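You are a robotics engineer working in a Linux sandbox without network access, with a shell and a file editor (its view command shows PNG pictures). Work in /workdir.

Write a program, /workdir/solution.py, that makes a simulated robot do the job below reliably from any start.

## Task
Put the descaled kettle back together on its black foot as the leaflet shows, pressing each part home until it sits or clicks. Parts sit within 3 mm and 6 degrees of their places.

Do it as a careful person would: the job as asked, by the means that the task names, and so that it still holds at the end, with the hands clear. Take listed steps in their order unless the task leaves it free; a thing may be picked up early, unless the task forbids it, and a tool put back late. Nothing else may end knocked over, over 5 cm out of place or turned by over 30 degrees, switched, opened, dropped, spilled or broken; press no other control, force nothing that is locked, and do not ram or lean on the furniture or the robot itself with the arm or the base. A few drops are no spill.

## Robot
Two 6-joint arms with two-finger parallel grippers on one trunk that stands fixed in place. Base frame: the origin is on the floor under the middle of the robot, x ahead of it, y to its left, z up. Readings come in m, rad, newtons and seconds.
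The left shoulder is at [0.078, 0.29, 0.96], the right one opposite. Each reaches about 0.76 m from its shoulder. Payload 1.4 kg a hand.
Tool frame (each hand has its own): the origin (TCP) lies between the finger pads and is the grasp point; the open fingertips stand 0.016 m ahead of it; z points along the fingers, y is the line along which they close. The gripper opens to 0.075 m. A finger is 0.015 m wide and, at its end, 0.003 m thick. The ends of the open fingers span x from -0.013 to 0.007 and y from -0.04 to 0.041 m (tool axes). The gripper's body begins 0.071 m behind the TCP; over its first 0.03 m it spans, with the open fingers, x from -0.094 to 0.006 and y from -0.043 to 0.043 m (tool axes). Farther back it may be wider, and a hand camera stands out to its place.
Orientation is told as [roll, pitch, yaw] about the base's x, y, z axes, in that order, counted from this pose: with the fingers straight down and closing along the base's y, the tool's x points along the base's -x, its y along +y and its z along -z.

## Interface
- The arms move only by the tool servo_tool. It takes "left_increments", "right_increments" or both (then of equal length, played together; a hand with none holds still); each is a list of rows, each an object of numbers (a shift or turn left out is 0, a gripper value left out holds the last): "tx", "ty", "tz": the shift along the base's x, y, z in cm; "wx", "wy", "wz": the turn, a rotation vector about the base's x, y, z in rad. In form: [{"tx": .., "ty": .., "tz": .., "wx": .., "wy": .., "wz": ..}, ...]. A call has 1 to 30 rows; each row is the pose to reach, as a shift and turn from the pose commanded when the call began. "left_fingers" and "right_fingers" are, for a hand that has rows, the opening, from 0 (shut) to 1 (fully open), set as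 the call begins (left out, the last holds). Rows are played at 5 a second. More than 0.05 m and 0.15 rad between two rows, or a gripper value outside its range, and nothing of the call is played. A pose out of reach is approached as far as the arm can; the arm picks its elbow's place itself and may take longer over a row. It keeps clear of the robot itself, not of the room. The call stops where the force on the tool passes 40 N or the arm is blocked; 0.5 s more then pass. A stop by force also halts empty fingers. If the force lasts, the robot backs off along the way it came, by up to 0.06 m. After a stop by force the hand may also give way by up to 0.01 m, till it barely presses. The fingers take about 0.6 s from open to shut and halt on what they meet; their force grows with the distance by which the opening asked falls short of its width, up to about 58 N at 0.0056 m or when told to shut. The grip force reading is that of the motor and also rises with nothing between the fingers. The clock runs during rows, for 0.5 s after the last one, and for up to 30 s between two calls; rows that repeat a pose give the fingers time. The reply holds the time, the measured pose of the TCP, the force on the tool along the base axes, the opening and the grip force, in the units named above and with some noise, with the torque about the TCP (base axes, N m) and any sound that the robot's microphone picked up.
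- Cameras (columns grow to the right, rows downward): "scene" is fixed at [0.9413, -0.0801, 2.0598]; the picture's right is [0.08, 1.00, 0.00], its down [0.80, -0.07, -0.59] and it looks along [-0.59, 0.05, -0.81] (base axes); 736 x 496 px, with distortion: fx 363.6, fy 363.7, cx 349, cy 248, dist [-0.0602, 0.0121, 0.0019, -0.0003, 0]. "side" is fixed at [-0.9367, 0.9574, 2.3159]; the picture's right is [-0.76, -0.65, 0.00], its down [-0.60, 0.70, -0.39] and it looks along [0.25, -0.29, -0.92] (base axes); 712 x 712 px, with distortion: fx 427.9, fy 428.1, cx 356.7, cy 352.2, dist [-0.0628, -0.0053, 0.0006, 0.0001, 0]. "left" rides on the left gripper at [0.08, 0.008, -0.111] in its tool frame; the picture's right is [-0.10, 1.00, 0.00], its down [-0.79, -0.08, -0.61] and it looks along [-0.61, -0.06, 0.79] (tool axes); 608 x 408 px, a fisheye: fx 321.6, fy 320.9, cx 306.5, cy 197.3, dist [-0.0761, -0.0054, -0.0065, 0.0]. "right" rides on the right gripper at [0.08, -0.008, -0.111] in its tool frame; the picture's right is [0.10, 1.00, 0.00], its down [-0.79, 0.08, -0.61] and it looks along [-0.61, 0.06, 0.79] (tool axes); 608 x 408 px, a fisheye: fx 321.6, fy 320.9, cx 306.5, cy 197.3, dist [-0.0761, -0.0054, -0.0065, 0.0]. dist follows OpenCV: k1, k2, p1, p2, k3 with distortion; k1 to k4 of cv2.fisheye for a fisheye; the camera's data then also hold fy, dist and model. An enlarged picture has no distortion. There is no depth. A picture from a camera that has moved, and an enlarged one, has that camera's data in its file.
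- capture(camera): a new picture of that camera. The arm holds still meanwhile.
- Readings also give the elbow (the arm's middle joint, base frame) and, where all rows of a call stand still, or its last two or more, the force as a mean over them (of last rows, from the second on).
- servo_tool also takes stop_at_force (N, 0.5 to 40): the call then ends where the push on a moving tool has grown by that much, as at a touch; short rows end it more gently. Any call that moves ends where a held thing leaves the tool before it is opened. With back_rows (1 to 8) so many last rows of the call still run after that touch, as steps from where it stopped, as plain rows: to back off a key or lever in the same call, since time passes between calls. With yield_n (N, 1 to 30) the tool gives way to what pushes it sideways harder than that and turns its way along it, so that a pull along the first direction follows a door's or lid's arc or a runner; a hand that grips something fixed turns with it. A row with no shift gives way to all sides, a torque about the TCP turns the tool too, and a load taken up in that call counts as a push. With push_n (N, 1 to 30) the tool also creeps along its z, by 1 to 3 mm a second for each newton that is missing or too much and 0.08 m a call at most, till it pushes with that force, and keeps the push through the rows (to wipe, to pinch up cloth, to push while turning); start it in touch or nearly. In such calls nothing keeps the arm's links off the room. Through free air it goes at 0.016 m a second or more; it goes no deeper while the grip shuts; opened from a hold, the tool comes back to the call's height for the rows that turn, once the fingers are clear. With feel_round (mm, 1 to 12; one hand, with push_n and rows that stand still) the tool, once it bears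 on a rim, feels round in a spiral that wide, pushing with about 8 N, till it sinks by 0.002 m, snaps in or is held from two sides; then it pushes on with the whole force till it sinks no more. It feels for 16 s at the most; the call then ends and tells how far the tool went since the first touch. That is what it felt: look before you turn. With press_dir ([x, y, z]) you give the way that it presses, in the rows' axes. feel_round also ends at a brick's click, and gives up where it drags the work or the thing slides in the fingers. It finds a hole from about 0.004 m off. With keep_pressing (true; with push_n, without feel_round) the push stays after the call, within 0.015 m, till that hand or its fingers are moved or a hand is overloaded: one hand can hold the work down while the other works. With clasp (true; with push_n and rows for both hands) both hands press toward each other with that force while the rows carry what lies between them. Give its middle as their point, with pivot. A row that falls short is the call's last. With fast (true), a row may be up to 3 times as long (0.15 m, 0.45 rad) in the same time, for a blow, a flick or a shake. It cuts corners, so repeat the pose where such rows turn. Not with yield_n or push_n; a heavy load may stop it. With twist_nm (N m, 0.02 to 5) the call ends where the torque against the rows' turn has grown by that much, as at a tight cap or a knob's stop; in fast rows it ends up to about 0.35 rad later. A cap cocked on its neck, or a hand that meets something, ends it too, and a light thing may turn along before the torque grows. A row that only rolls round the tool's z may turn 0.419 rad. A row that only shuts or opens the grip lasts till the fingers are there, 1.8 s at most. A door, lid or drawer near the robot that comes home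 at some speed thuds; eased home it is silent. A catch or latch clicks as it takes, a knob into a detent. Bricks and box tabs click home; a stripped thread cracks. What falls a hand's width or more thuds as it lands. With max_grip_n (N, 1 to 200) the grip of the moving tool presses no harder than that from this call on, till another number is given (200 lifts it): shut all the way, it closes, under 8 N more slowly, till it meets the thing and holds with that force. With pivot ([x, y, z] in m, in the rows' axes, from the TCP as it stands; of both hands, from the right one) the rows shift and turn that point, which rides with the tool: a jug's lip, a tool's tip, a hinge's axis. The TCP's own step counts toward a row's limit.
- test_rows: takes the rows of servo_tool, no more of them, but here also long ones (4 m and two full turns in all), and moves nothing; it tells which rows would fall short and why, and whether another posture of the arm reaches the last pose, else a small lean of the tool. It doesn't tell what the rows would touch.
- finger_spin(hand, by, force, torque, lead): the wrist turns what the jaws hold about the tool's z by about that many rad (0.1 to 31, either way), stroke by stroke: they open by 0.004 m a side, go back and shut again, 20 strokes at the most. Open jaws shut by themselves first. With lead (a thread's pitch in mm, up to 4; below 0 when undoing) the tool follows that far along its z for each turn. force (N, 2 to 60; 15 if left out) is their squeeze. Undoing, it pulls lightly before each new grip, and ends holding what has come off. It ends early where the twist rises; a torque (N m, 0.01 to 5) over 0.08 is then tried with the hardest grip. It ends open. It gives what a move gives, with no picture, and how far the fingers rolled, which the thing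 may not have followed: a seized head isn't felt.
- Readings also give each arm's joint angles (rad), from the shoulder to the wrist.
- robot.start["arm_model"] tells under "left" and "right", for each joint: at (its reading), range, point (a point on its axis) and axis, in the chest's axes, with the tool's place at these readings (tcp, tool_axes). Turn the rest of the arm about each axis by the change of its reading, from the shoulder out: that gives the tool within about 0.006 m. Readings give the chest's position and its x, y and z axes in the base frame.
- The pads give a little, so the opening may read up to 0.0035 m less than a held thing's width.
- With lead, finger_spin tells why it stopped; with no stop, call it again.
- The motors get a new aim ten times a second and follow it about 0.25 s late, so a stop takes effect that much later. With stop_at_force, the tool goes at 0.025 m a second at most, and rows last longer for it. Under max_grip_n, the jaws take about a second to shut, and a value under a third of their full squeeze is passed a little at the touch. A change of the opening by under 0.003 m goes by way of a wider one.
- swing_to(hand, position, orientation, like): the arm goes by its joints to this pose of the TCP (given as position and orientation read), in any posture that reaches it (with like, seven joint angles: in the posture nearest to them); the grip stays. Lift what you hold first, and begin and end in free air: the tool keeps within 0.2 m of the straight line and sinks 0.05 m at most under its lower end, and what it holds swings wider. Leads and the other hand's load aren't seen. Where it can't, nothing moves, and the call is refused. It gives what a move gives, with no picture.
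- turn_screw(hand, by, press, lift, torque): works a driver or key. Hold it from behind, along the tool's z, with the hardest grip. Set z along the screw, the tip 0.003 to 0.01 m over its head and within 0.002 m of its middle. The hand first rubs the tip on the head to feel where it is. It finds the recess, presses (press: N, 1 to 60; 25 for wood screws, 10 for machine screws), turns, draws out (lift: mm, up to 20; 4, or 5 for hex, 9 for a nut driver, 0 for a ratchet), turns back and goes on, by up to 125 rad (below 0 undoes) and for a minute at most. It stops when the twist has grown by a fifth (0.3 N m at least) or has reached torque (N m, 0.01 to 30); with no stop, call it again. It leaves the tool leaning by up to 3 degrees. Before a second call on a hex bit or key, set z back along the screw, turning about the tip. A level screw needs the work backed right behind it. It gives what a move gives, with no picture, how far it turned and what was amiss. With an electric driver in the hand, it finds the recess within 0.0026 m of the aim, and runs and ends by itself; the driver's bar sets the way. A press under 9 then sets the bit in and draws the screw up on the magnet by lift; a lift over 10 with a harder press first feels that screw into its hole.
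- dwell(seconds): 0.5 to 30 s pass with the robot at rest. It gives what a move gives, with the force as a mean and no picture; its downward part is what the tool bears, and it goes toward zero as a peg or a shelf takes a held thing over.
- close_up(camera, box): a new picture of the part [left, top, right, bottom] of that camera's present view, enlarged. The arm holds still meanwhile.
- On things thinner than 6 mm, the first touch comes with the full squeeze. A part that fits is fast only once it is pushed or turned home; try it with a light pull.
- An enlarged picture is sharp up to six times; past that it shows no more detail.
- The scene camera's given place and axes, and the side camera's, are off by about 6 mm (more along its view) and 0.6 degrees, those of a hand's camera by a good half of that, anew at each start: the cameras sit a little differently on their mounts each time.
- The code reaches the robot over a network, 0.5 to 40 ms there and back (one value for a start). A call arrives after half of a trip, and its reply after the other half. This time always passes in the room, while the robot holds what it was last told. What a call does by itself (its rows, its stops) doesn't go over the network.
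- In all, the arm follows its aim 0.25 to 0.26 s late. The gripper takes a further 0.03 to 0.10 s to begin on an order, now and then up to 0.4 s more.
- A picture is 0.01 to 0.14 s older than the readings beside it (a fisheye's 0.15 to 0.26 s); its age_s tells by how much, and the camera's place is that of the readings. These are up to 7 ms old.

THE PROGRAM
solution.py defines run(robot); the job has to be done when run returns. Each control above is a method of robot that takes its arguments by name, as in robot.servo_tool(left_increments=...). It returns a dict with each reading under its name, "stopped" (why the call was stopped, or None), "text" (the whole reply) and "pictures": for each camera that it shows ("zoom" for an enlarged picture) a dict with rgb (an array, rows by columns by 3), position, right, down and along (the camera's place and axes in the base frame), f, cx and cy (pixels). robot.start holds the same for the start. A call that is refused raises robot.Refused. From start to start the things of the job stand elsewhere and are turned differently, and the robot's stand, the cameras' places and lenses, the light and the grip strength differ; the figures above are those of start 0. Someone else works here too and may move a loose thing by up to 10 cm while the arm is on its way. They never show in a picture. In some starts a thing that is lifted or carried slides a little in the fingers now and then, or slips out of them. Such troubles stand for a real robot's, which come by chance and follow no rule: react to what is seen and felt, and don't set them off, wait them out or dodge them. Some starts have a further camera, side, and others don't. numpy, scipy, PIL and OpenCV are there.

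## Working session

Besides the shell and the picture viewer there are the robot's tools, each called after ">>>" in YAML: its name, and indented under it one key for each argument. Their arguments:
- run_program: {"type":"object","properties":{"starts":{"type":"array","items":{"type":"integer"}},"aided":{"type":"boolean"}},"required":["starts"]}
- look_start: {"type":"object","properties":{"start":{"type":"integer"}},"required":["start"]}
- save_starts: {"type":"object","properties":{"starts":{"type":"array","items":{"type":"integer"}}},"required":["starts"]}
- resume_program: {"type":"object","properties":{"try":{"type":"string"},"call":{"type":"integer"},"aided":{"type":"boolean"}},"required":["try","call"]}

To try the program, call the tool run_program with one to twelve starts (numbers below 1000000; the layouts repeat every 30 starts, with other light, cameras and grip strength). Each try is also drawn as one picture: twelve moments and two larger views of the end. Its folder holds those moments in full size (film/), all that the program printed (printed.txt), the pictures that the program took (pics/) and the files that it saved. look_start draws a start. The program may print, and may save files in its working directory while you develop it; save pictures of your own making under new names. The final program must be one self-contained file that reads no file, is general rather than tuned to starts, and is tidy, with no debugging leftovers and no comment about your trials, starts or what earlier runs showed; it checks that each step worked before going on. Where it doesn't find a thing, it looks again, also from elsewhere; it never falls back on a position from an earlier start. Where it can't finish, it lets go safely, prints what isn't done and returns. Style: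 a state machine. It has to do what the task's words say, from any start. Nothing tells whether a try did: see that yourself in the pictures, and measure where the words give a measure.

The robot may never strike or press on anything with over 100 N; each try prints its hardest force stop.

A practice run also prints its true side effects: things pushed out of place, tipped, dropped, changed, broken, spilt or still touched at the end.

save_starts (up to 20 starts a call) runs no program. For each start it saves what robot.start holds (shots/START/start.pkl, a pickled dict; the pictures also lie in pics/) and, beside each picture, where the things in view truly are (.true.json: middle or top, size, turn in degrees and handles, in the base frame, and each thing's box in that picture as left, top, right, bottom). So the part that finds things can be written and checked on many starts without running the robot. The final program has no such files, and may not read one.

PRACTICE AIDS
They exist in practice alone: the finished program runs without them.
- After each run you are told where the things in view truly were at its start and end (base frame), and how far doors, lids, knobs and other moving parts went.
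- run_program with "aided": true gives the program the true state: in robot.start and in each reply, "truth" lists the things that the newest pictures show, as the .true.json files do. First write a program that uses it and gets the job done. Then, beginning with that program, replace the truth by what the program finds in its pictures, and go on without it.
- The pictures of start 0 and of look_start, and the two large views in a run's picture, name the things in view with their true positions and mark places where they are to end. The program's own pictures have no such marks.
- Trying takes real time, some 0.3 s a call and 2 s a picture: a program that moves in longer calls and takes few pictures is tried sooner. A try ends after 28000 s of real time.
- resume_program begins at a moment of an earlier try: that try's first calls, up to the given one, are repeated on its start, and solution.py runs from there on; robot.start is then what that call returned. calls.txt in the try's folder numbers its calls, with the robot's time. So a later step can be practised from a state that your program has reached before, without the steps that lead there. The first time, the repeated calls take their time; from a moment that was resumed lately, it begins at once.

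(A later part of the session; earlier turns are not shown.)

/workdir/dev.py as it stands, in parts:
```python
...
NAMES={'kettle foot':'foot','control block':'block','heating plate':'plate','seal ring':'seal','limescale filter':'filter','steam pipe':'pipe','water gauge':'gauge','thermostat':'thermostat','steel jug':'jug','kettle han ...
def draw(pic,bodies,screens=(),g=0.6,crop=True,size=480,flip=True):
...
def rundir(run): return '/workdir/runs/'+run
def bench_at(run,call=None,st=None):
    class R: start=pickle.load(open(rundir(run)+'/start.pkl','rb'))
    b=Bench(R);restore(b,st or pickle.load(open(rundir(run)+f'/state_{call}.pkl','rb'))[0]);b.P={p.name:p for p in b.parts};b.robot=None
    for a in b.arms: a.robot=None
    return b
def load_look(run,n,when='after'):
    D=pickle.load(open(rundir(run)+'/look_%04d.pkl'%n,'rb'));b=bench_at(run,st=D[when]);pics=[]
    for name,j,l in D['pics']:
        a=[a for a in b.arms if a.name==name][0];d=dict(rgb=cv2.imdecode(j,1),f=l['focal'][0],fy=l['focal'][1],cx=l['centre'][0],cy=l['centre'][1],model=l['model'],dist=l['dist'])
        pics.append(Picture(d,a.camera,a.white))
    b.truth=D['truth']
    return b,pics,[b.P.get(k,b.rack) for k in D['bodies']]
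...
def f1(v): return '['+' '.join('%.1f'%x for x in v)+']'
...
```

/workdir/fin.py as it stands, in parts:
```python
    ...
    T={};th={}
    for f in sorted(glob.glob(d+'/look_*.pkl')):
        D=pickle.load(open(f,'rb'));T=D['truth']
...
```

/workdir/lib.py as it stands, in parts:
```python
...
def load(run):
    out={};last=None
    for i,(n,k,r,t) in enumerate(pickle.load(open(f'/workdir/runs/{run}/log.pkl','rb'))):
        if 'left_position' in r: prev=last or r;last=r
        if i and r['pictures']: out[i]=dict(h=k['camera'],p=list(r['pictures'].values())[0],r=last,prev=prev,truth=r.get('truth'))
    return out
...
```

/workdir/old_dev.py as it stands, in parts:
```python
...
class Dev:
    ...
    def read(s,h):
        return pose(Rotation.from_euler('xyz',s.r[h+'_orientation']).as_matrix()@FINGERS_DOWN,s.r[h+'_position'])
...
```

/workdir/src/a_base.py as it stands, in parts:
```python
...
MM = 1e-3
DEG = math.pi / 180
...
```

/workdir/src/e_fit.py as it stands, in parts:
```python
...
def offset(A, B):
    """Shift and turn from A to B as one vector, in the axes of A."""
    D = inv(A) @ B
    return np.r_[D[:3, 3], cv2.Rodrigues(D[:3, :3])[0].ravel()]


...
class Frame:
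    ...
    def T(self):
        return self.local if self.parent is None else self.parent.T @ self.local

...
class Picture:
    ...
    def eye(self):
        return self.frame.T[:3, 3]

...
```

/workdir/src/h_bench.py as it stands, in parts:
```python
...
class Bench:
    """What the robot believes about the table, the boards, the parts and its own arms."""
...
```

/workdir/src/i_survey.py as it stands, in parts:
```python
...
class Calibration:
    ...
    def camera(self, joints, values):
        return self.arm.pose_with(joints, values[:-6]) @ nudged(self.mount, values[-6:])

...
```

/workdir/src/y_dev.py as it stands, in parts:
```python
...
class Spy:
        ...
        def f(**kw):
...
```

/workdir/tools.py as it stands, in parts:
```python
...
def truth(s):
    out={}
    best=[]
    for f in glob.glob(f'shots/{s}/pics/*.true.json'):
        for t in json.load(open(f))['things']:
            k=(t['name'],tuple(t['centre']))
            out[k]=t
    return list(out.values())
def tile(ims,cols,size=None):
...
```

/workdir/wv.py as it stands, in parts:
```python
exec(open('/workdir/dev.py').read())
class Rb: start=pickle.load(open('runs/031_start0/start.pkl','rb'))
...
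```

```bash
cd /workdir && grep "^== \(PRESS\|MEND\|PUT_IN\)\|bear [3-9]\|bear 1[0-9]\|heard" runs/032_start69/log.txt | sed 's/  t .*//; s/  */ /g; s/0\././g; s/head pan.*|//' | tr '\n' ';' | sed 's/== /\n/g' | grep bear | cut -c1-330; sed -n 685,700p runs/032_start69/calls.txt | cut -c1-250
```

```text
PUT_IN control block call 157; bear 3: Fz 5.7 short [.1 -.6 -.5]; bear 6: Fz 6.6 short [.1 -.5 -.9];
PUT_IN first thermostat call 196; bear 3: Fz 5.0 short [-.8 -.7 .3]; bear 6: Fz 7.8 short [-.7 -.2 -.3];
PRESS first thermostat call 219; [226] heard: snap; bear 7: Fz 1.0 short [-1.5 -1.3 -.9];
PUT_IN second thermostat call 241; bear 3: Fz 5.2 short [1.0 .3 1.6]; bear 6: Fz 1.1 short [.7 -.4 .6];
PRESS second thermostat call 257; [264] heard: snap; bear 7: Fz 8.6 short [-1.3 -1.6 -1.0];
PUT_IN heating plate call 281; bear 3: Fz 3.2 short [.1 .6 .1]; bear 6: Fz 6.8 short [.2 .9 -.9];
PUT_IN seal ring call 319; bear 3: Fz 3.3 short [-.9 .6 .1]; bear 6: Fz 7.5 short [-.8 .5 -.7];
PUT_IN jug call 375; [390] heard: snap; bear 3: Fz 2.9 short [-.2 .5 -.8];
PUT_IN steam pipe call 410; bear 3: Fz 6.0 short [-.7 -.9 -1.1]; bear 6: Fz 6.3 short [-.4 -1.2 -1.6];
PRESS limescale filter call 480; bear 7: Fz 13.0 short [-1.6 -1.1 -.7];
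PUT_IN water gauge call 501; bear 3: Fz 7.0 short [-.5 -.0 -1.1]; bear 6: Fz 5.7 short [-.9 -.6 -1.2];
PRESS handle call 568; [576] heard: snap; bear 4: Fz 4.0 short [-.4 .1 -.4];
PRESS switch block call 623; [629] heard: snap; bear 4: Fz 2.8 short [-.6 -1.3 .1];
PRESS rocker cap call 685; bear 8: Fz 12.8 short [-.4 -1.9 -1.1]; bear 7: Fz 9.1 short [-3.2 3.1 -6.4]; bear 10: Fz 1.6 short [-3.3 2.8 -7.4]; [706] heard: pop; bear 12: Fz 11.4 short [-2.6 3.3 -7.8]; bear 16: Fz 17.7 short [-4.6 3.1 -8.3];
MEND pilot lens call 713; bear 4: Fz 7.7 short [.6 .0 -.4]; bear 6: Fz 9.1 short [2.5 2.3 -2.3];
MEND pilot lens call 742; [752] heard: snap; bear 4: Fz 6.3 short [.0 .1 -.2]; bear 6: Fz 7.7 short [-.7 .6 -2.0]; [771] heard: pop;
MEND pilot lens call 774; bear 8: Fz 6.5 short [-2.4 3.9 -6.6]; bear 8: Fz 7.1 short [-.9 5.4 -6.7]; bear 10: Fz 1.6 short [-.9 5.5 -7.7]; bear 10: Fz 1.0 short [-2.4 4.2 -7.4];
MEND pilot lens call 800; bear 8: Fz 1.4 short [.4 -1.9 -.4]; bear 7: Fz 8.7 short [-2.8 3.0 -6.7]; bear 10: Fz 7.1 short [-4.0 2.6 -7.2];
MEND pilot lens call 821; bear 4: Fz 8.0 short [-.0 -.1 .4]; [848] heard: snap; bear 6: Fz 8.9 short [1.1 .8 -3.6]; bear 7: Fz 11.1 short [.1 -.2 .1];
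MEND pilot lens call 866; bear 4: Fz 4.5 short [-.1 .3 -1.2]; bear 6: Fz 8.0 short [-.1 .5 -1.9]; bear 7: Fz 9.1 short [-.8 .6 -2.2]; bear 7: Fz 8.5 short [-.6 .4 -2.4];
MEND pilot lens call 921; bear 8: Fz 6.8 short [-2.7 4.2 -6.3]; bear 8: Fz 7.7 short [-2.8 3.6 -6.8]; bear 10: Fz 14.5 short [.5 3.6 -5.1]; bear 10: Fz 1.6 short [-1.2 2.1 -8.1]; bear 14: Fz 13.2 short [-1.8 5.8 -8.7]; bear 14: Fz 15.7 short [.1 4.6 -9.0]; bear 17: Fz 15.3 short [-2.4 4.7 -8.1]; bear 17: Fz 19.5 short [7.0 -2.9 
MEND pilot lens call 980; bear 8: Fz 11.2 short [.6 -.6 -.2]; bear 7: Fz 9.5 short [-3.0 2.2 -7.0]; bear 10: Fz 6.2 short [-4.4 3.0 -7.1]; [1005] heard: pop; bear 12: Fz 12.5 short [-4.1 3.3 -8.4]; bear 16: Fz 16.0 short [-4.0 6.3 -9.2];
PRESS pilot lens call 1047; [1054] heard: snap; bear 4: Fz 6.3 short [-.6 -.2 -.3];
PRESS lid call 1100; [1106] heard: snap; bear 8: Fz 7.7 short [-.1 -.2 -.1];
PRESS knob call 1138; [1144] heard: snap; bear 5: Fz 5.7 short [-.0 -.7 .4];
685 1344.0 s servo_tool
686 1344.0 s close_up
687 1344.1 s close_up
688 1352.3 s servo_tool
689 1353.0 s servo_tool
690 1353.0 s close_up
691 1355.9 s servo_tool
692 1358.0 s servo_tool
693 1363.3 s servo_tool
694 1363.4 s close_up
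695 1366.5 s servo_tool
696 1368.8 s servo_tool
697 1372.0 s servo_tool
698 1372.0 s close_up
699 1374.5 s servo_tool
700 1374.5 s close_up
```

```bash
cd /workdir && cat dev.py | cut -c1-220; ls runs/032_start69/film
```

```text
import os
os.environ.setdefault('OPENBLAS_NUM_THREADS','1');os.environ.setdefault('OMP_NUM_THREADS','1')
import sys,pickle,time,glob,json
for f in sorted(glob.glob('/workdir/src/[a-w]_*.py')): exec(compile(open(f).read(),f,'exec'))
sys.path.insert(0,'/workdir')
from tools import tile,gam,truth,plot
np.set_printoptions(precision=2,suppress=True,linewidth=200)
NAMES={'kettle foot':'foot','control block':'block','heating plate':'plate','seal ring':'seal','limescale filter':'filter','steam pipe':'pipe','water gauge':'gauge','thermostat':'thermostat','steel jug':'jug','kettle han
def draw(pic,bodies,screens=(),g=0.6,crop=True,size=480,flip=True):
    im=gam(pic.levels[0][:,:,::-1],g);bodies=[b for b in bodies if pic.faces(b)]
    P_,_,w=outline_of(pic,bodies,list(screens),3) if bodies else (np.zeros((0,3)),0,[]);u=pic.pixels(P_)
    lo,hi=(np.maximum(u.min(0)-20,0).astype(int),np.minimum(u.max(0)+20,pic.lens.size).astype(int)) if crop and len(u) else (np.zeros(2,int),pic.lens.size)
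    im=im[lo[1]:hi[1],lo[0]:hi[0]];k=size/max(im.shape[:2]);im=cv2.resize(im,None,fx=k,fy=k,interpolation=cv2.INTER_CUBIC)
    for (x,y),ww in zip((u-lo+.5)*k-.5,w):
        x,y=int(round(x)),int(round(y))
        if 0<=y<im.shape[0] and 0<=x<im.shape[1]: im[y,x]=(0,255,0) if ww==1 else (255,255,0)
    return np.ascontiguousarray(im[::-1,::-1]) if flip else im
def bench_of(s):
    class R: start=pickle.load(open(f'/workdir/shots/{s}/start.pkl','rb'))
    b=Bench(R);S=pickle.load(open(f'/workdir/runs/009_start{s}/state.pkl','rb'))
    for B,T in zip(b.boards,S['boards']): B.local=T
    for p in b.parts: p.local=S['parts'][p.name];p.known=True
    for a,e,m in zip(b.arms,S['errors'],S['mounts']): a.errors=e;a.camera.local=m;a.q=a.parked;a.flange.local=a.pose_at(a.q)
    return b
def mv(m):
    if not m: return 'NONE'
    t=lambda s:s and '%.0f/%.0f'%(math.acos(np.clip(-s.tool[2,2],-1,1))/DEG,(s.opening-m.grasp.width)*500)
    return '%s%.1f[%s %s]'%(m.arm.name[0],m.cost,t(m.source),t(m.target))
def dimfit(V,makers,groups,reaches=(2,1.5,1,.7,.5),fixed=(),sig=1.5,spacing=4):
    """V: dict of dims; makers: {key: fn()->Shape}; groups: list of dict(items=[(picture,body,screens)], free=[frames], priors); body.key names its maker."""
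    names=[k for k in V if k not in fixed];x0=np.array([V[k] for k in names],float);K=len(names)
    for g in groups: g.setdefault('priors',[f.local for f in g['free']])
    def assign(S):
        for g in groups:
            for _,b,scr in g['items']:
                for x in [b]+list(scr):
                    if getattr(x,'key',None) in S: x.shape=S[x.key]
    for reach in reaches:
        S={};DC={}
        for key,mk in makers.items():
            s0=S[key]=mk();ds=[]
            for k in names:
                for e in (1e-4,-1e-4):
                    V[k]+=e;s=mk();V[k]-=e
                    if len(s.core)==len(s0.core) and np.abs(s.core-s0.core).max()<1e-5: ds.append(((s.core-s0.core)/e,(s.rounding-s0.rounding)/e));break
                else: ds.append((0*s0.core,0*s0.rounding))
            DC[key]=np.array([d[0] for d in ds]),np.array([d[1] for d in ds])
        assign(S)
        for g in groups: g['m']=[m for m in (Match(p,b,sc,reach*MM,spacing) for p,b,sc in g['items'] if p.faces(b)) if m.count]
        for slack in (.6,.45,.3,.2,.15):
            H0=np.eye(K)/sig**2;g0=(np.array([V[k] for k in names])-x0)/sig**2;back=[]
            for g in groups:
                F=g['free'];n=K+6*len(F);H=np.zeros((n,n));r=np.zeros(n)
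                H[K:,K:]=np.linalg.inv(linalg.block_diag(*[f.covariance for f in F]));r[K:]=H[K:,K:]@np.concatenate([offset(p,f.local) for p,f in zip(g['priors'],F)])
                for m in g['m']:
                    pts,gr,res,w=m.pulls(slack);J=np.zeros((m.count,n));b=m.body;T=b.T
                    if getattr(b,'key',None) in DC:
                        out=b.shape.contour(carry(inv(T),m.picture.eye),m.index)[1];dc,dr=DC[b.key]
                        J[:,:K]=((dc[:,m.index]+dr[:,m.index,None]*out)*(gr@T[:3,:3])).sum(2).T
                    for j,f in enumerate(F):
                        sg=(f in b.line())-(f in m.picture.frame.line())
                        if sg: J[:,K+6*j:K+6*j+6]=sg*levers(f,pts,gr)
                    H+=(J.T*w)@J;r+=J.T@(w*res)
                Hi=np.linalg.inv(H[K:,K:]);H0+=H[:K,:K]-H[:K,K:]@Hi@H[K:,:K];g0+=r[:K]-H[:K,K:]@Hi@r[K:];back.append((Hi,H[K:,:K],r[K:]))
            st=-np.linalg.solve(H0,g0)
            for k,d in zip(names,st): V[k]+=float(d)
            for key,s in S.items(): s.core=s.core+np.tensordot(st,DC[key][0],1);s.rounding=s.rounding+st@DC[key][1]
            for g,(Hi,B,r) in zip(groups,back):
                d=-Hi@(r+B@st)
                for j,f in enumerate(g['free']): f.local=nudged(f.local,d[6*j:6*j+6])
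    sd=np.sqrt(np.diag(np.linalg.inv(H0)))
    print(', '.join('%s=%.2f%s'%(k,V[k],'?' if s>.4 else '') for k,s in zip(names,sd)),'|',' '.join('%.0f'%(100*score([m for m in g['m'] if getattr(m.body,'key',None) in S])) for g in groups))
    assign({k:mk() for k,mk in makers.items()})
_src=open('/workdir/src/y_dev.py').read();exec(_src[_src.index('def frames_of'):_src.index('def save')])
_K={};_mk=make_kinds
def make_kinds():
    if not _K: _K.update(_mk())
    return _K
def rundir(run): return '/workdir/runs/'+run
def bench_at(run,call=None,st=None):
    class R: start=pickle.load(open(rundir(run)+'/start.pkl','rb'))
    b=Bench(R);restore(b,st or pickle.load(open(rundir(run)+f'/state_{call}.pkl','rb'))[0]);b.P={p.name:p for p in b.parts};b.robot=None
    for a in b.arms: a.robot=None
    return b
def load_look(run,n,when='after'):
    D=pickle.load(open(rundir(run)+'/look_%04d.pkl'%n,'rb'));b=bench_at(run,st=D[when]);pics=[]
    for name,j,l in D['pics']:
        a=[a for a in b.arms if a.name==name][0];d=dict(rgb=cv2.imdecode(j,1),f=l['focal'][0],fy=l['focal'][1],cx=l['centre'][0],cy=l['centre'][1],model=l['model'],dist=l['dist'])
        pics.append(Picture(d,a.camera,a.white))
    b.truth=D['truth']
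    return b,pics,[b.P.get(k,b.rack) for k in D['bodies']]
def show(run,ns,cols=4,size=450,when='after',crop=False,bare=False):
    ims=[]
    for n in ns:
        b,pics,bodies=load_look(run,n,when)
        for p in pics:
            im=draw(p,[] if bare else bodies,b.screens,size=size,crop=crop);cv2.putText(im,str(n),(4,16),0,.5,(0,0,255),2);ims.append(im)
    cv2.imwrite('/tmp/a.png',tile(ims,min(cols,len(ims)),(size,size)))
def replay(run,n):
    b,pics,bodies=load_look(run,n,'before');arms=[]
    for p in pics:
        a=[a for a in b.arms if a.camera is p.frame][0];a.picture=lambda pts=None,p=p:p;arms.append(a)
    return b,arms,pics,bodies
def f1(v): return '['+' '.join('%.1f'%x for x in v)+']'
def why(room,q,riders,far=.05):
    centres, radii = room.arm.balls(q, riders)
    large = np.flatnonzero((radii > 0.012) | (np.arange(len(radii)) % 6 == 0))
    apart = np.linalg.norm(centres[..., large, None, :] - room.centres, axis=-1) - room.radii - radii[large, None]
    apart[..., large >= len(riders), room.movers:] = far
    i,j=np.unravel_index(apart.argmin(),apart.shape)
    slab = np.linalg.norm(np.maximum(centres[..., ::2] - np.multiply(STAND, MM), 0), axis=-1) - radii - 0.01
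    return 'gap %.1f apart %.1f (own %d/%d other %d/%d) slab %.1f'%(room.gaps(centres,radii,far)/MM,apart.min()/MM,large[i],len(riders),j,room.movers,slab.min()/MM)
def overview_at(run,call):
    from PIL import Image
    more=pickle.load(open(rundir(run)+f'/state_{call}.pkl','rb'))[1];tiles=[]
    for f in sorted(glob.glob(rundir(run)+'/pics/0[01]*_zoom.json')):
        d=json.load(open(f));d['rgb']=np.array(Image.open(f[:-4]+'png').convert('RGB'));tiles.append(d)
    pic=Picture(stitch(tiles),Frame(more['scene']),np.ones(3));pic.white=table_colour([pic]);return pic
00_0s.png
01_63s.png
02_146s.png
03_217s.png
04_342s.png
05_539s.png
06_828s.png
07_1083s.png
08_1339s.png
09_1568s.png
10_1931s.png
11_2287s.png
```

```bash
cd /workdir && cat > /tmp/t1.py <<'EOF'
exec(open('/workdir/dev.py').read())
run=sys.argv[1]
ns=[int(f[-8:-4]) for f in sorted(glob.glob(rundir(run)+'/look_*.pkl'))]
last=None
for n in ns[::int(sys.argv[2])]:
    D=pickle.load(open(rundir(run)+'/look_%04d.pkl'%n,'rb'));b=bench_at(run,st=D['after'])
    b0=Bench(type('R',(),dict(start=pickle.load(open(rundir(run)+'/start.pkl','rb')))))
    s=' '.join(f1(offset(a0.camera.local,a.camera.local)/np.repeat([MM,DEG],3)) for a,a0 in zip(b.arms,b0.arms))
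    if s!=last: print(n,[p[0] for p in D['pics']],s)
    last=s
for n in map(int,sys.argv[3:]):
    D=pickle.load(open(rundir(run)+'/look_%04d.pkl'%n,'rb'));print(n,[p[0] for p in D['pics']],D['bodies'])
EOF
python3 /tmp/t1.py 032_start69 12 690 694 777 783 ; ls runs/032_start69/look_10[45]* runs/032_start69/look_057*; cat src/l_eyes.py
```

```text
57 ['right'] [1.7 0.1 2.0 0.1 -0.6 0.5] [-2.1 0.4 -4.7 -0.2 0.3 0.3]
690 ['right'] ['jug', 'foot']
694 ['left'] ['rocker cap', 'switch block', 'handle', 'jug', 'foot']
777 ['left'] ['jug', 'foot']
783 ['left'] ['jug', 'foot']
runs/032_start69/look_0570.pkl
runs/032_start69/look_0574.pkl
runs/032_start69/look_0578.pkl
runs/032_start69/look_1040.pkl
runs/032_start69/look_1043.pkl
runs/032_start69/look_1049.pkl
runs/032_start69/look_1052.pkl
runs/032_start69/look_1056.pkl


# ------------------------------------------------------------- close looks

CUBE = np.vstack([np.eye(3), -np.eye(3)])
PINCH = np.array([0, 0, 7]) * MM


def around(body, margin):
    """Points that frame a body with a margin."""
    skin = body.shape.skin[body.shape.skin_rank < 80 / len(body.shape.skin)]
    return (carry(body.T, skin)[:, None] + CUBE * margin).reshape(-1, 3)


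def slide_doubt(part, mm, degrees):
    """Covariance of a held part for a slide along the pads and a turn about the pinch."""
    back = inv(part.local)
    A = np.kron(np.eye(2), back[:3, :3])
    A[:3, 3:] = skew(carry(back, PINCH)) @ back[:3, :3]
    return A @ doubt(np.array([1, 0.3, 1]) * mm, np.array([0.5, 1, 0.5]) * degrees) @ A.T


class Look:
    """Pictures from one or both hands, enlarged about some points, and the poses that they put right."""

    NEAR = (3.5, 2.2, 1.4, 0.9, 0.6)
    WIDE = (11, 8, 5.5) + NEAR
    SEEN = 0.28
    CELL = 0.025

    def __init__(self, bench, arms, points=None):
        self.bench, self.tools = bench, [arm.tool for arm in arms]
        self.pictures = [arm.picture(points) for arm in arms]
        self.bodies, self.before, self.results = [], {}, []
        for picture in self.pictures:
            picture.shade = SHADE

    def verdict(self, body):
        return verdict(self.pictures, body, self.bench.screens)

    def least_verdict(self, bodies):
        """The best verdict on any of some bodies, in the picture where that is worst; a picture that hides them has no say."""
        screens = self.bench.screens
        verdicts = [[verdict([picture], body, screens) for body in bodies if colour_score(picture, body, screens)[1] > 0.3]
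                    for picture in self.pictures]
        return min([max(each) for each in verdicts if each], default=0.5)

    @staticmethod
    def _adopt(belief):
        for frame, state in belief.items():
            frame.local, frame.covariance = state

    def _attempt(self, guess, reaches):
        frames, middle = list(self.before), self.bodies[0].middle
        self._adopt(guess)
        priors = [blend(np.eye(4), self.before[frame][0], 0.75) if frame in self.tools else frame.local for frame in frames]
        matches, covariance = fit(self.pictures, self.bodies, self.bench.screens, frames, reaches, priors)
        unseen = min(abs((self.bodies[0].middle - middle) @ unit(middle - picture.eye)) for picture in self.pictures)
        worth = (score(matches) + score(matches, self.bodies[0])) / 2 * np.interp(unseen, (0, 7 * MM), (1, 0.88))
        worth -= 0.04 * (reaches != self.NEAR)
        self.results.append((worth, {frame: (frame.local, covariance[6 * i:6 * i + 6, 6 * i:6 * i + 6]) for i, frame in enumerate(frames)}))
        self._adopt(self.before)

    def fit(self, bodies, free, guesses=()):
        """Fit some frames and the hands' own slop, as they stand and then by each guess at what has changed.

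        A guess gives frames other poses and covariances; it has to do clearly better to be believed, the
        more so if it moves the first body along the line of sight. The frames keep what has been learnt of them.
        """
        self.bodies, self.results = bodies, []
        self.before = {frame: (frame.local, frame.covariance) for frame in free + self.tools}
        self._attempt({}, self.NEAR)
        self._attempt({}, self.WIDE)
        self.consider(guesses, self.WIDE[1:])

    def consider(self, guesses, reaches=WIDE[2:]):
        """Add further guesses to the last fit."""
        self._adopt(self.before)
        for guess in guesses:
            self._attempt(guess, reaches)
        self._adopt(max(self.results, key=lambda result: result[0])[1])

    def _displacement(self, picture, bodies):
        """The shift across a picture's view after which some bodies' outlines suit it best."""
        middle = bodies[0].middle
        edges = picture.edges(middle, 2 * MM)
        slid, _ = edges.slide(*outline_of(picture, bodies, self.bench.screens, 2 * edges.stride), self.CELL * picture.scale(middle))
        return picture.eye + picture.rays(picture.pixels(middle) + slid) * norm(middle - picture.eye) - middle

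    def realignments(self, bodies, riders):
        """Guesses at where the hands are: by how each sees some bodies, or by how the second sees what rides with the first."""
        choices = [[-self._displacement(picture, bodies) for picture in self.pictures]]
        for picture, shift in zip(self.pictures[1:], choices[0][1:]):
            across, along = shift + self._displacement(picture, riders), unit(bodies[0].middle - picture.eye)
            choices += [[across + along * depth * MM, shift] for depth in (0, -9, 9)]
        return [{tool: (inv(tool.parent.T) @ shifted(tool.T, shift), 2 * Arm.SLOP) for tool, shift in zip(self.tools, shifts)}
                for shifts in choices]

    def scout(self, frame, bodies, poses, axes):
        """Of some poses of a frame, each shifted a little along two axes, those where its bodies best suit each picture."""
        pitch = np.clip(bodies[0].shape.radius / 14, MM, 2.1 * MM)
        steps = np.arange(-round(self.CELL / 2 / pitch), round(self.CELL / 2 / pitch) + 1) * pitch
        shifts = np.array(list(itertools.product(steps, steps))) @ axes
        screens = [screen for screen in self.bench.screens if frame not in screen.line()]
        for picture in self.pictures:
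            finds = []
            for T in poses:
                there = Frame(T)
                moved = [Frame(inv(frame.T) @ body.T, there, shape=body.shape) for body in bodies]
                if picture.faces(moved[0]):
                    edges = picture.edges(moved[0].middle, 1.5 * pitch)
                    worths = edges.agreement(*outline_of(picture, moved, moved, 4 * edges.stride), shifts)
                    there.local = shifted(T, shifts[worths.argmax()])
                    colour, seen = colour_score(picture, moved[0], screens)
                    finds.append((worths.max() * (0.3 + 0.7 * colour) * min(1.0, 2 * seen), there.local))
            for _, T in sorted(finds, key=lambda find: -find[0])[:4 // len(self.pictures)]:
                yield frame.local @ inv(frame.T) @ T

    def shoves(self, frame, bodies, reach):
        """Guesses at where a thing that stands on the table may have been pushed to, and how it may have been turned."""
        bench, steps, level = self.bench, np.arange(-reach, reach + MM, self.CELL), np.array([EX, EY])
        others = [body for body in bench.lying if frame not in body.line()]
        shifts = np.array([shift for shift in itertools.product(steps, steps, [0]) if norm(shift) < reach + self.CELL / 2])
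        shifts[:, 2] = bench.ground(frame.middle + shifts) - bench.ground(frame.middle)
        places = [T for T in self.scout(frame, bodies, [shifted(frame.T, shift) for shift in shifts], level)
                  if all(norm(carry(T, frame.shape.middle) - body.middle) > body.kind.girth for body in others)]
        turns = [turned(T, EZ * turn, T[:3, 3] if T[2, 2] > 0.9 else carry(T, frame.shape.middle))
                 for T in places[:3] for turn in steps / self.CELL * 9 * DEG]
        for T in self.scout(frame, bodies, turns, level):
            yield {frame: (T, into(T, doubt((4, 4, 1), (0.5, 0.5, 8))))}

    def tumbles(self, part):
        """Guesses at how a part on the table may have turned or tipped over where it is."""
        place = *part.middle[:2], self.bench.ground(part.middle)
        poses = [upright(*place, yaw) @ rest for rest in part.kind.rests for yaw in part.kind.yaws(rest, 12)]
        return [{part: (T, into(T, doubt((4, 4, 1.5), (4, 4, 8))))} for T in self.scout(part, [part], poses, np.array([EX, EY]))]

    def slips(self, part):
        """Guesses at how a part may have slid in the fingers: along the pads, about the pinch, or along its own rim."""
        turns = [turned(part.local, EY * turn * DEG, PINCH) for turn in (0, -7, 7, -15, 15, -24, 24, -35, 35)]
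        spins = [part.local @ upright(yaw=turn * DEG) for turn in (-5, 5, -10, 10, -16, 16) if part.kind.turns == 1]
        for local in self.scout(part, [part], part.parent.T @ np.array(turns + spins), part.parent.T[:3, ::2].T):
            yield {part: (local, slide_doubt(part, 3, 6))}


def vantages(bench, worker, tools, part, T):
    """Postures in which the other hand sees a part at a pose from another side than the working hand, best first.

    The working hand will be at the first of some tool poses then, and needs room for the others.
    """
    helper, there = bench.other(worker), Frame(T, shape=part.shape)
    screens = [Frame(tools[0] @ piece.local, shape=piece.shape) for piece in worker.hand] + [there]
    screens += [body for body in bench.lying if body is not part] + [bench.stand]
    focus = (there.middle + T[:3, 3]) / 2
    sight = unit(focus - (tools[0] @ worker.camera.local)[:3, 3])
    views, likings = [], []
    for distance, roll, dip, aside in itertools.product((0.22, 0.27, 0.32, 0.38), (0, -45, 45, -90, 90), (66, 76), (0, -18, 18, -34, 34)):
        turn = rot(EX * roll * DEG) @ rot(EZ * aside * DEG) @ rot(-EY * dip * DEG) @ FINGERS_DOWN
        views.append(pose(turn, -EX * distance) @ pose(None, -helper.camera.local[:3, 3]))
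        likings.append((1 - abs(roll) / 570 - abs(aside) / 200 - (dip - 66) / 100) / math.sqrt(distance))
    choices = []
    for azimuth, (elevation, liking) in itertools.product(np.arange(0, 360, 20) * DEG, ((12, 0.7), (27, 1), (42, 1), (57, 0.9))):
        aim = rot(EZ * azimuth) @ rot(EY * elevation * DEG)
        joints, margins = helper.solve(pose(aim, focus) @ np.array(views))
        if margins.max() > 0.1:
            seen = np.prod([0.1 + share_seen(body, focus - 0.27 * aim @ EX, screens) for body in (there, part.host)])
            worths = liking * norm(np.cross(aim @ EX, sight)) * seen * np.array(likings)
            choices += zip(worths[margins > 0.1], joints[margins > 0.1])
    room = Room(bench, helper, bench.known, worker.solve(np.array(tools))[0])
    postures = np.array([q for _, q in sorted(choices, key=lambda choice: -choice[0])])
    for first in range(0, len(postures), 100):
        batch = postures[first:first + 100]
        yield from batch[room.clearance(batch, ROUGH_HAND, 0.03) > 0.02]
```

```bash
cd /workdir && cat src/i_survey.py | sed -n 1,135p
```

```text
# ------------------------------------------------------------------ survey

def stitch(tiles):
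    """One picture's data from enlarged tiles of the same camera."""
    focal = min(tile["f"] for tile in tiles)
    lenses = [Lens(tile) for tile in tiles]
    low = np.min([-lens.centre * focal / lens.focal for lens in lenses], axis=0)
    size = np.max([(lens.size - lens.centre) * focal / lens.focal - low for lens in lenses], axis=0).astype(int)
    rgb = np.zeros((size[1], size[0], 3), np.uint8)
    for tile, lens in zip(tiles, lenses):
        warp = np.column_stack([np.diag(focal / lens.focal), -lens.centre * focal / lens.focal - low])
        cv2.warpAffine(np.ascontiguousarray(tile["rgb"], np.uint8), warp, rgb.shape[1::-1], rgb, cv2.INTER_LINEAR, cv2.BORDER_TRANSPARENT)
    return {"rgb": rgb, "f": focal, "cx": -low[0], "cy": -low[1]}


def still(picture, bodies):
    """Pin a picture to its camera's present pose, with the bodies that now may be in its way."""
    camera = Frame(picture.frame.T)
    picture.frame, picture.shade = camera, 0.0
    picture.blinds = [Frame(inv(camera.T) @ body.T, camera, shape=body.shape) for body in bodies]
    return picture


class Calibration:
    """Pictures from one hand, and the errors of the arm and of the camera's mount that they reveal."""

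    SLOP = doubt(0.6, 0.08)

    def __init__(self, arm):
        self.arm, self.mount = arm, arm.camera.local
        self.prior = linalg.block_diag(np.diag(Arm.DOUBTS ** 2), arm.camera.covariance)
        self.values, self.covariance = np.zeros(len(self.prior)), self.prior
        self.views = []

    def camera(self, joints, values):
        return self.arm.pose_with(joints, values[:-6]) @ nudged(self.mount, values[-6:])

    def expect(self, joints):
        """The camera's pose by the present values, and how it changes with them."""
        T = self.camera(joints, self.values)
        return T, np.array([offset(T, self.camera(joints, self.values + step)) for step in np.eye(len(self.values)) * 1e-4]).T / 1e-4

    def add(self, picture, joints, bodies):
        """Find where a picture was taken from, going by bodies whose places are known."""
        T, A = self.expect(joints)
        camera = picture.frame
        camera.local, camera.covariance = T, A @ self.covariance @ A.T + doubt(3, 0.5)
        sizes = np.sqrt(np.diag(camera.covariance))
        bodies, edges, guesses = [body for body in bodies if picture.faces(body)], EdgeMap(picture, 1), []
        outline = outline_of(picture, bodies, bodies, 6) if bodies else [()]
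        if len(outline[0]) < 60:
            return False
        for roll in np.arange(-round(sizes[5] / 0.009), round(sizes[5] / 0.009) + 1) * 0.025:
            camera.local = nudged(T, np.r_[0, 0, 0, 0, 0, roll])
            shift, worth = edges.slide(*outline, 3 * picture.lens.focal[0] * math.hypot(sizes[3:5].max(), sizes[:2].max() / 0.25))
            middle = picture.pixels(outline[0]).mean(0)
            guesses.append((worth, turned(camera.T, swing(picture.rays(middle + shift), picture.rays(middle)), picture.eye)))
        camera.local = max(guesses, key=lambda guess: guess[0])[1]
        matches, _ = fit([picture], bodies, bodies, [camera], (9, 6, 4, 2.5), [T], 8)
        if score(matches) < 0.28:
            return False
        gain = self.covariance @ A.T @ np.linalg.inv(camera.covariance)
        self.values, self.covariance = self.values + gain @ offset(T, camera.T), self.covariance - gain @ A @ self.covariance
        self.views.append((picture, joints))
        return True

    def linearise(self):
        """The cameras' poses and their joint covariance as known before any picture."""
        poses, slopes = zip(*[self.expect(joints) for _, joints in self.views])
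        A = np.vstack(slopes)
        covariance = A @ self.prior @ A.T + np.kron(np.eye(len(poses)), self.SLOP)
        return poses, A, covariance

    def conclude(self):
        """Hand the errors that explain the cameras' fitted poses to the arm."""
        for _ in range(2):
            poses, A, covariance = self.linearise()
            seen = np.concatenate([offset(T, picture.frame.T) for T, (picture, _) in zip(poses, self.views)])
            self.values = self.prior @ A.T @ np.linalg.solve(covariance, seen + A @ self.values)
        self.arm.errors, self.arm.camera.local = self.values[:-6], nudged(self.mount, self.values[-6:])
        self.arm.note(self.arm.reply)


class Survey:
    """Finds the boards and the parts, and measures the arms against them."""

    # Tool poses from which a hand's camera sees its half of the table: x, y, z, yaw, pitch, lean.
    TOUR = [(0.27, 0.30, 0.98, 0, 4, 0), (0.34, 0.38, 0.94, -45, 0, -15), (0.46, 0.38, 0.93, -85, 20, 0),
            (0.55, 0.32, 0.93, -108, 32, 0), (0.46, 0.14, 0.93, 85, 18, 0), (0.34, 0.10, 0.93, 45, 0, 15),
            (0.28, 0.14, 0.94, -20, -8, 0)]
    # Large and plainly coloured parts are looked for first, so that they cannot be taken for the others.
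    ORDER = "gauge pipe seal jug lid foot plate handle knob cap thermostat lens filter block switch".split()
    SURE, LIKELY = 0.52, 0.42

    def __init__(self, bench):
        self.bench = bench
        self.scene = Frame(given_pose(bench.robot.start["pictures"]["scene"]), None, doubt(6, 0.6))

    def overview(self, detail=1.4):
        """A picture of the whole work zone from the fixed camera, enlarged to so many pixels to the millimetre."""
        robot = self.bench.robot
        lens = Lens(robot.start["pictures"]["scene"])
        zone = np.array(list(itertools.product(*(np.arange(*span, 0.03) for span in ZONE), (TABLE_TOP, TABLE_TOP + 0.1))))
        pixels = np.clip(lens.pixels(carry(inv(self.scene.T), zone)), 0, lens.size - 1)
        size = lens.size / np.clip(detail / MM * norm(self.scene.T[:3, 3] - zone.mean(0)) / lens.focal[0], 1.2, 6)
        tiles = []
        for cell in np.unique((pixels - pixels.min(0)) // (size - 8), axis=0):
            low = np.clip(pixels.min(0) + cell * (size - 8) - 4, 0, lens.size - 1 - size)
            tiles.append(robot.close_up(camera="scene", box=[int(value) for value in (*low, *(low + size))])["pictures"]["zoom"])
        picture = Picture(stitch(tiles), self.scene, np.ones(3))
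        picture.white = table_colour([picture])
        return still(picture, [piece for arm in self.bench.arms for piece in arm.hand])

    def tour(self, arm):
        """Pictures of the table from one hand, each with the joint angles at which it was taken."""
        views = []
        for stop in self.TOUR:
            arm.sweep([arm.posture(*stop)], WIDEST)
            views.append((still(arm.picture(), arm.hand), arm.q - arm.errors[6:]))
        arm.white = table_colour([picture for picture, _ in views])
        for picture, _ in views:
            picture.white = arm.white
        return views

    @staticmethod
    def measure_mount(arm):
        """Find how the camera sits on the hand, from where it sees the fingers at two openings."""
        camera, given = arm.camera, arm.camera.local
        for width in (0.07, 0.012):
            arm.set_fingers(width)
            picture = arm.picture(carry(arm.tool.T, [(x, y, z) for x, z in ((-14, 22), (8, -40)) for y in (-45, 45)] * np.array(MM)))
            prior = camera.local
            if prior is given:
```

```bash
cd /workdir && cat > /tmp/t2.py <<'EOF'
exec(open('/workdir/dev.py').read())
run='032_start69';ims=[]
ns=[int(f[-8:-4]) for f in sorted(glob.glob(rundir(run)+'/look_*.pkl'))]
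for n in ns:
    if n<270 or n>800: continue
    D=pickle.load(open(rundir(run)+'/look_%04d.pkl'%n,'rb'))
    if [p[0] for p in D['pics']]!=['left']: continue
    b,pics,bodies=load_look(run,n);a=b.arms[0]
    t=[v for k,v in b.truth.items() if NAMES.get(k)==bodies[0].kind.name] 
    print(n,bodies[0].name,'w %.0f'%(a.width/MM),'slop',f1(offset(np.eye(4),a.tool.local)/np.repeat([MM,DEG],3)),'toolz',f1(a.tool.T[:3,2]),'toolx',f1(a.tool.T[:3,0]),'q',f1(a.q), 'z %.1f'%(bodies[0].T[2,3]/MM))
    if n in (694,777) or (len(ims)<4 and n>340): ims.append(draw(pics[0],a.fingers+bodies[:1],b.screens,size=520,crop=False))
cv2.imwrite('/tmp/a.png',tile(ims,3,(520,520)))
EOF
python3 /tmp/t2.py
```

```text
272 heating plate w 32 slop [-0.7 2.4 2.7 0.0 -0.2 0.0] toolz [-0.0 0.0 -1.0] toolx [-0.7 -0.7 0.0] q [0.3 0.5 2.0 0.7 1.6 1.1] z 747.9
276 heating plate w 32 slop [-0.3 2.1 2.3 0.0 -0.1 0.0] toolz [0.0 0.0 -1.0] toolx [-0.7 -0.7 -0.0] q [0.3 0.5 2.0 0.6 1.6 1.1] z 748.0
281 heating plate w 18 slop [-0.2 1.5 1.6 0.0 -0.1 0.0] toolz [-0.0 0.0 -1.0] toolx [-0.7 -0.7 -0.0] q [0.3 0.5 2.0 0.7 1.6 1.1] z 767.1
311 seal ring w 19 slop [-3.3 5.2 2.3 -0.4 -0.0 0.2] toolz [-0.0 -0.1 -1.0] toolx [0.3 -0.9 0.1] q [-0.6 0.5 2.0 0.8 1.5 1.3] z 747.2
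314 seal ring w 19 slop [-3.0 4.2 2.5 -0.2 -0.1 0.1] toolz [-0.0 -0.1 -1.0] toolx [0.4 -0.9 0.1] q [-0.6 0.5 2.1 0.6 1.5 1.3] z 747.4
319 seal ring w 5 slop [-2.1 3.0 1.8 -0.2 -0.0 0.1] toolz [-0.0 -0.1 -1.0] toolx [0.4 -0.9 0.1] q [-0.6 0.5 2.0 0.7 1.5 1.3] z 771.1
364 jug w 18 slop [-0.7 2.3 0.6 -0.1 -0.0 0.1] toolz [0.4 0.3 -0.9] toolx [-0.7 -0.4 -0.5] q [-0.1 0.7 1.1 0.8 1.8 0.4] z 747.2
367 jug w 18 slop [-0.4 1.8 1.1 -0.2 -0.0 0.1] toolz [0.4 0.3 -0.8] toolx [-0.7 -0.4 -0.5] q [-0.1 0.9 1.1 0.7 1.8 0.4] z 747.3
374 jug w 3 slop [-0.3 1.3 0.7 -0.1 -0.0 0.1] toolz [0.4 0.3 -0.8] toolx [-0.7 -0.4 -0.5] q [-0.1 0.9 1.0 0.7 1.8 0.4] z 766.0
694 rocker cap w 0 slop [0.1 0.8 0.8 -0.0 0.1 0.0] toolz [0.1 -0.2 -1.0] toolx [-0.8 0.5 -0.2] q [0.6 0.5 1.2 1.2 1.5 0.0] z 906.5
698 rocker cap w 0 slop [0.2 0.7 0.6 0.0 0.1 0.0] toolz [0.1 -0.1 -1.0] toolx [-0.9 0.5 -0.2] q [0.6 0.6 1.2 1.3 1.5 0.0] z 906.7
700 rocker cap w 0 slop [0.4 0.5 1.0 0.1 0.1 0.0] toolz [0.1 -0.1 -1.0] toolx [-0.9 0.5 -0.2] q [0.6 0.5 1.2 1.2 1.5 0.0] z 907.0
704 rocker cap w 0 slop [0.0 0.6 0.6 0.1 0.1 -0.0] toolz [0.1 -0.1 -1.0] toolx [-0.9 0.5 -0.2] q [0.6 0.5 1.2 1.2 1.5 0.0] z 907.0
708 rocker cap w 0 slop [0.4 0.7 0.1 0.0 0.2 0.0] toolz [0.1 -0.1 -1.0] toolx [-0.9 0.5 -0.2] q [0.6 0.6 1.2 1.3 1.5 0.0] z 907.0
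712 rocker cap w 0 slop [0.2 0.6 -0.3 0.1 0.1 0.0] toolz [0.1 -0.1 -1.0] toolx [-0.9 0.5 -0.2] q [0.6 0.5 1.2 1.2 1.5 0.0] z 907.2
747 handle w 38 slop [-0.4 2.0 2.3 -0.0 -0.2 0.2] toolz [-0.3 -0.8 -0.6] toolx [-0.2 -0.5 0.8] q [0.1 1.0 1.4 1.1 0.6 1.1] z 781.7
750 handle w 38 slop [-0.4 1.7 2.1 -0.0 -0.2 0.2] toolz [-0.3 -0.8 -0.5] toolx [-0.2 -0.5 0.8] q [0.1 1.0 1.4 1.1 0.6 1.1] z 781.8
758 handle w 37 slop [-0.3 1.2 2.0 0.1 -0.2 0.3] toolz [-0.3 -0.8 -0.5] toolx [-0.2 -0.5 0.8] q [0.1 1.0 1.4 1.2 0.6 1.1] z 781.7
760 handle w 37 slop [-0.9 1.1 1.8 -0.0 -0.2 0.1] toolz [-0.3 -0.8 -0.6] toolx [-0.2 -0.5 0.8] q [0.1 1.0 1.4 1.1 0.6 1.1] z 782.2
764 handle w 37 slop [-1.1 0.9 1.6 0.0 -0.2 0.2] toolz [-0.3 -0.8 -0.5] toolx [-0.2 -0.5 0.8] q [0.1 1.0 1.4 1.1 0.6 1.1] z 781.9
774 handle w 37 slop [-0.5 0.6 1.4 0.1 -0.3 0.3] toolz [-0.3 -0.8 -0.5] toolx [-0.2 -0.5 0.8] q [0.1 1.0 1.4 1.2 0.6 1.1] z 781.7
777 jug w 0 slop [-1.9 -0.6 0.4 0.1 0.0 0.1] toolz [-0.0 0.0 -1.0] toolx [-0.5 -0.9 0.0] q [0.8 0.6 1.1 1.4 1.6 1.8] z 778.1
781 jug w 0 slop [-1.6 -0.6 0.2 0.0 0.1 0.1] toolz [-0.0 0.0 -1.0] toolx [-0.5 -0.9 -0.0] q [0.8 0.6 1.1 1.4 1.6 1.9] z 778.4
783 jug w 0 slop [-1.4 -0.3 1.0 0.0 0.1 0.1] toolz [-0.0 0.0 -1.0] toolx [-0.3 -1.0 -0.0] q [0.6 0.7 1.1 1.4 1.6 1.9] z 777.6
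787 jug w 0 slop [-1.2 -0.3 1.4 -0.0 -0.1 0.0] toolz [-0.0 0.0 -1.0] toolx [-0.3 -1.0 -0.0] q [0.6 0.7 1.0 1.4 1.6 1.9] z 777.4
789 jug w 0 slop [-0.9 -0.2 1.6 -0.1 -0.1 0.0] toolz [-0.0 0.0 -1.0] toolx [-0.3 -1.0 -0.0] q [0.6 0.7 1.0 1.4 1.6 1.9] z 777.4
793 jug w 0 slop [-0.5 -0.3 1.3 -0.1 -0.1 0.0] toolz [-0.0 0.0 -1.0] toolx [-0.3 -1.0 -0.0] q [0.6 0.7 1.0 1.4 1.6 1.9] z 777.2
795 jug w 0 slop [-0.6 -0.8 1.1 -0.0 0.1 0.0] toolz [-0.0 0.0 -1.0] toolx [-0.5 -0.9 0.0] q [0.8 0.6 1.1 1.4 1.6 1.9] z 778.1
800 jug w 0 slop [-0.5 -0.3 0.1 -0.0 0.1 0.0] toolz [-0.0 0.0 -1.0] toolx [-0.5 -0.9 -0.0] q [0.8 0.6 1.1 1.4 1.6 1.9] z 778.3
```

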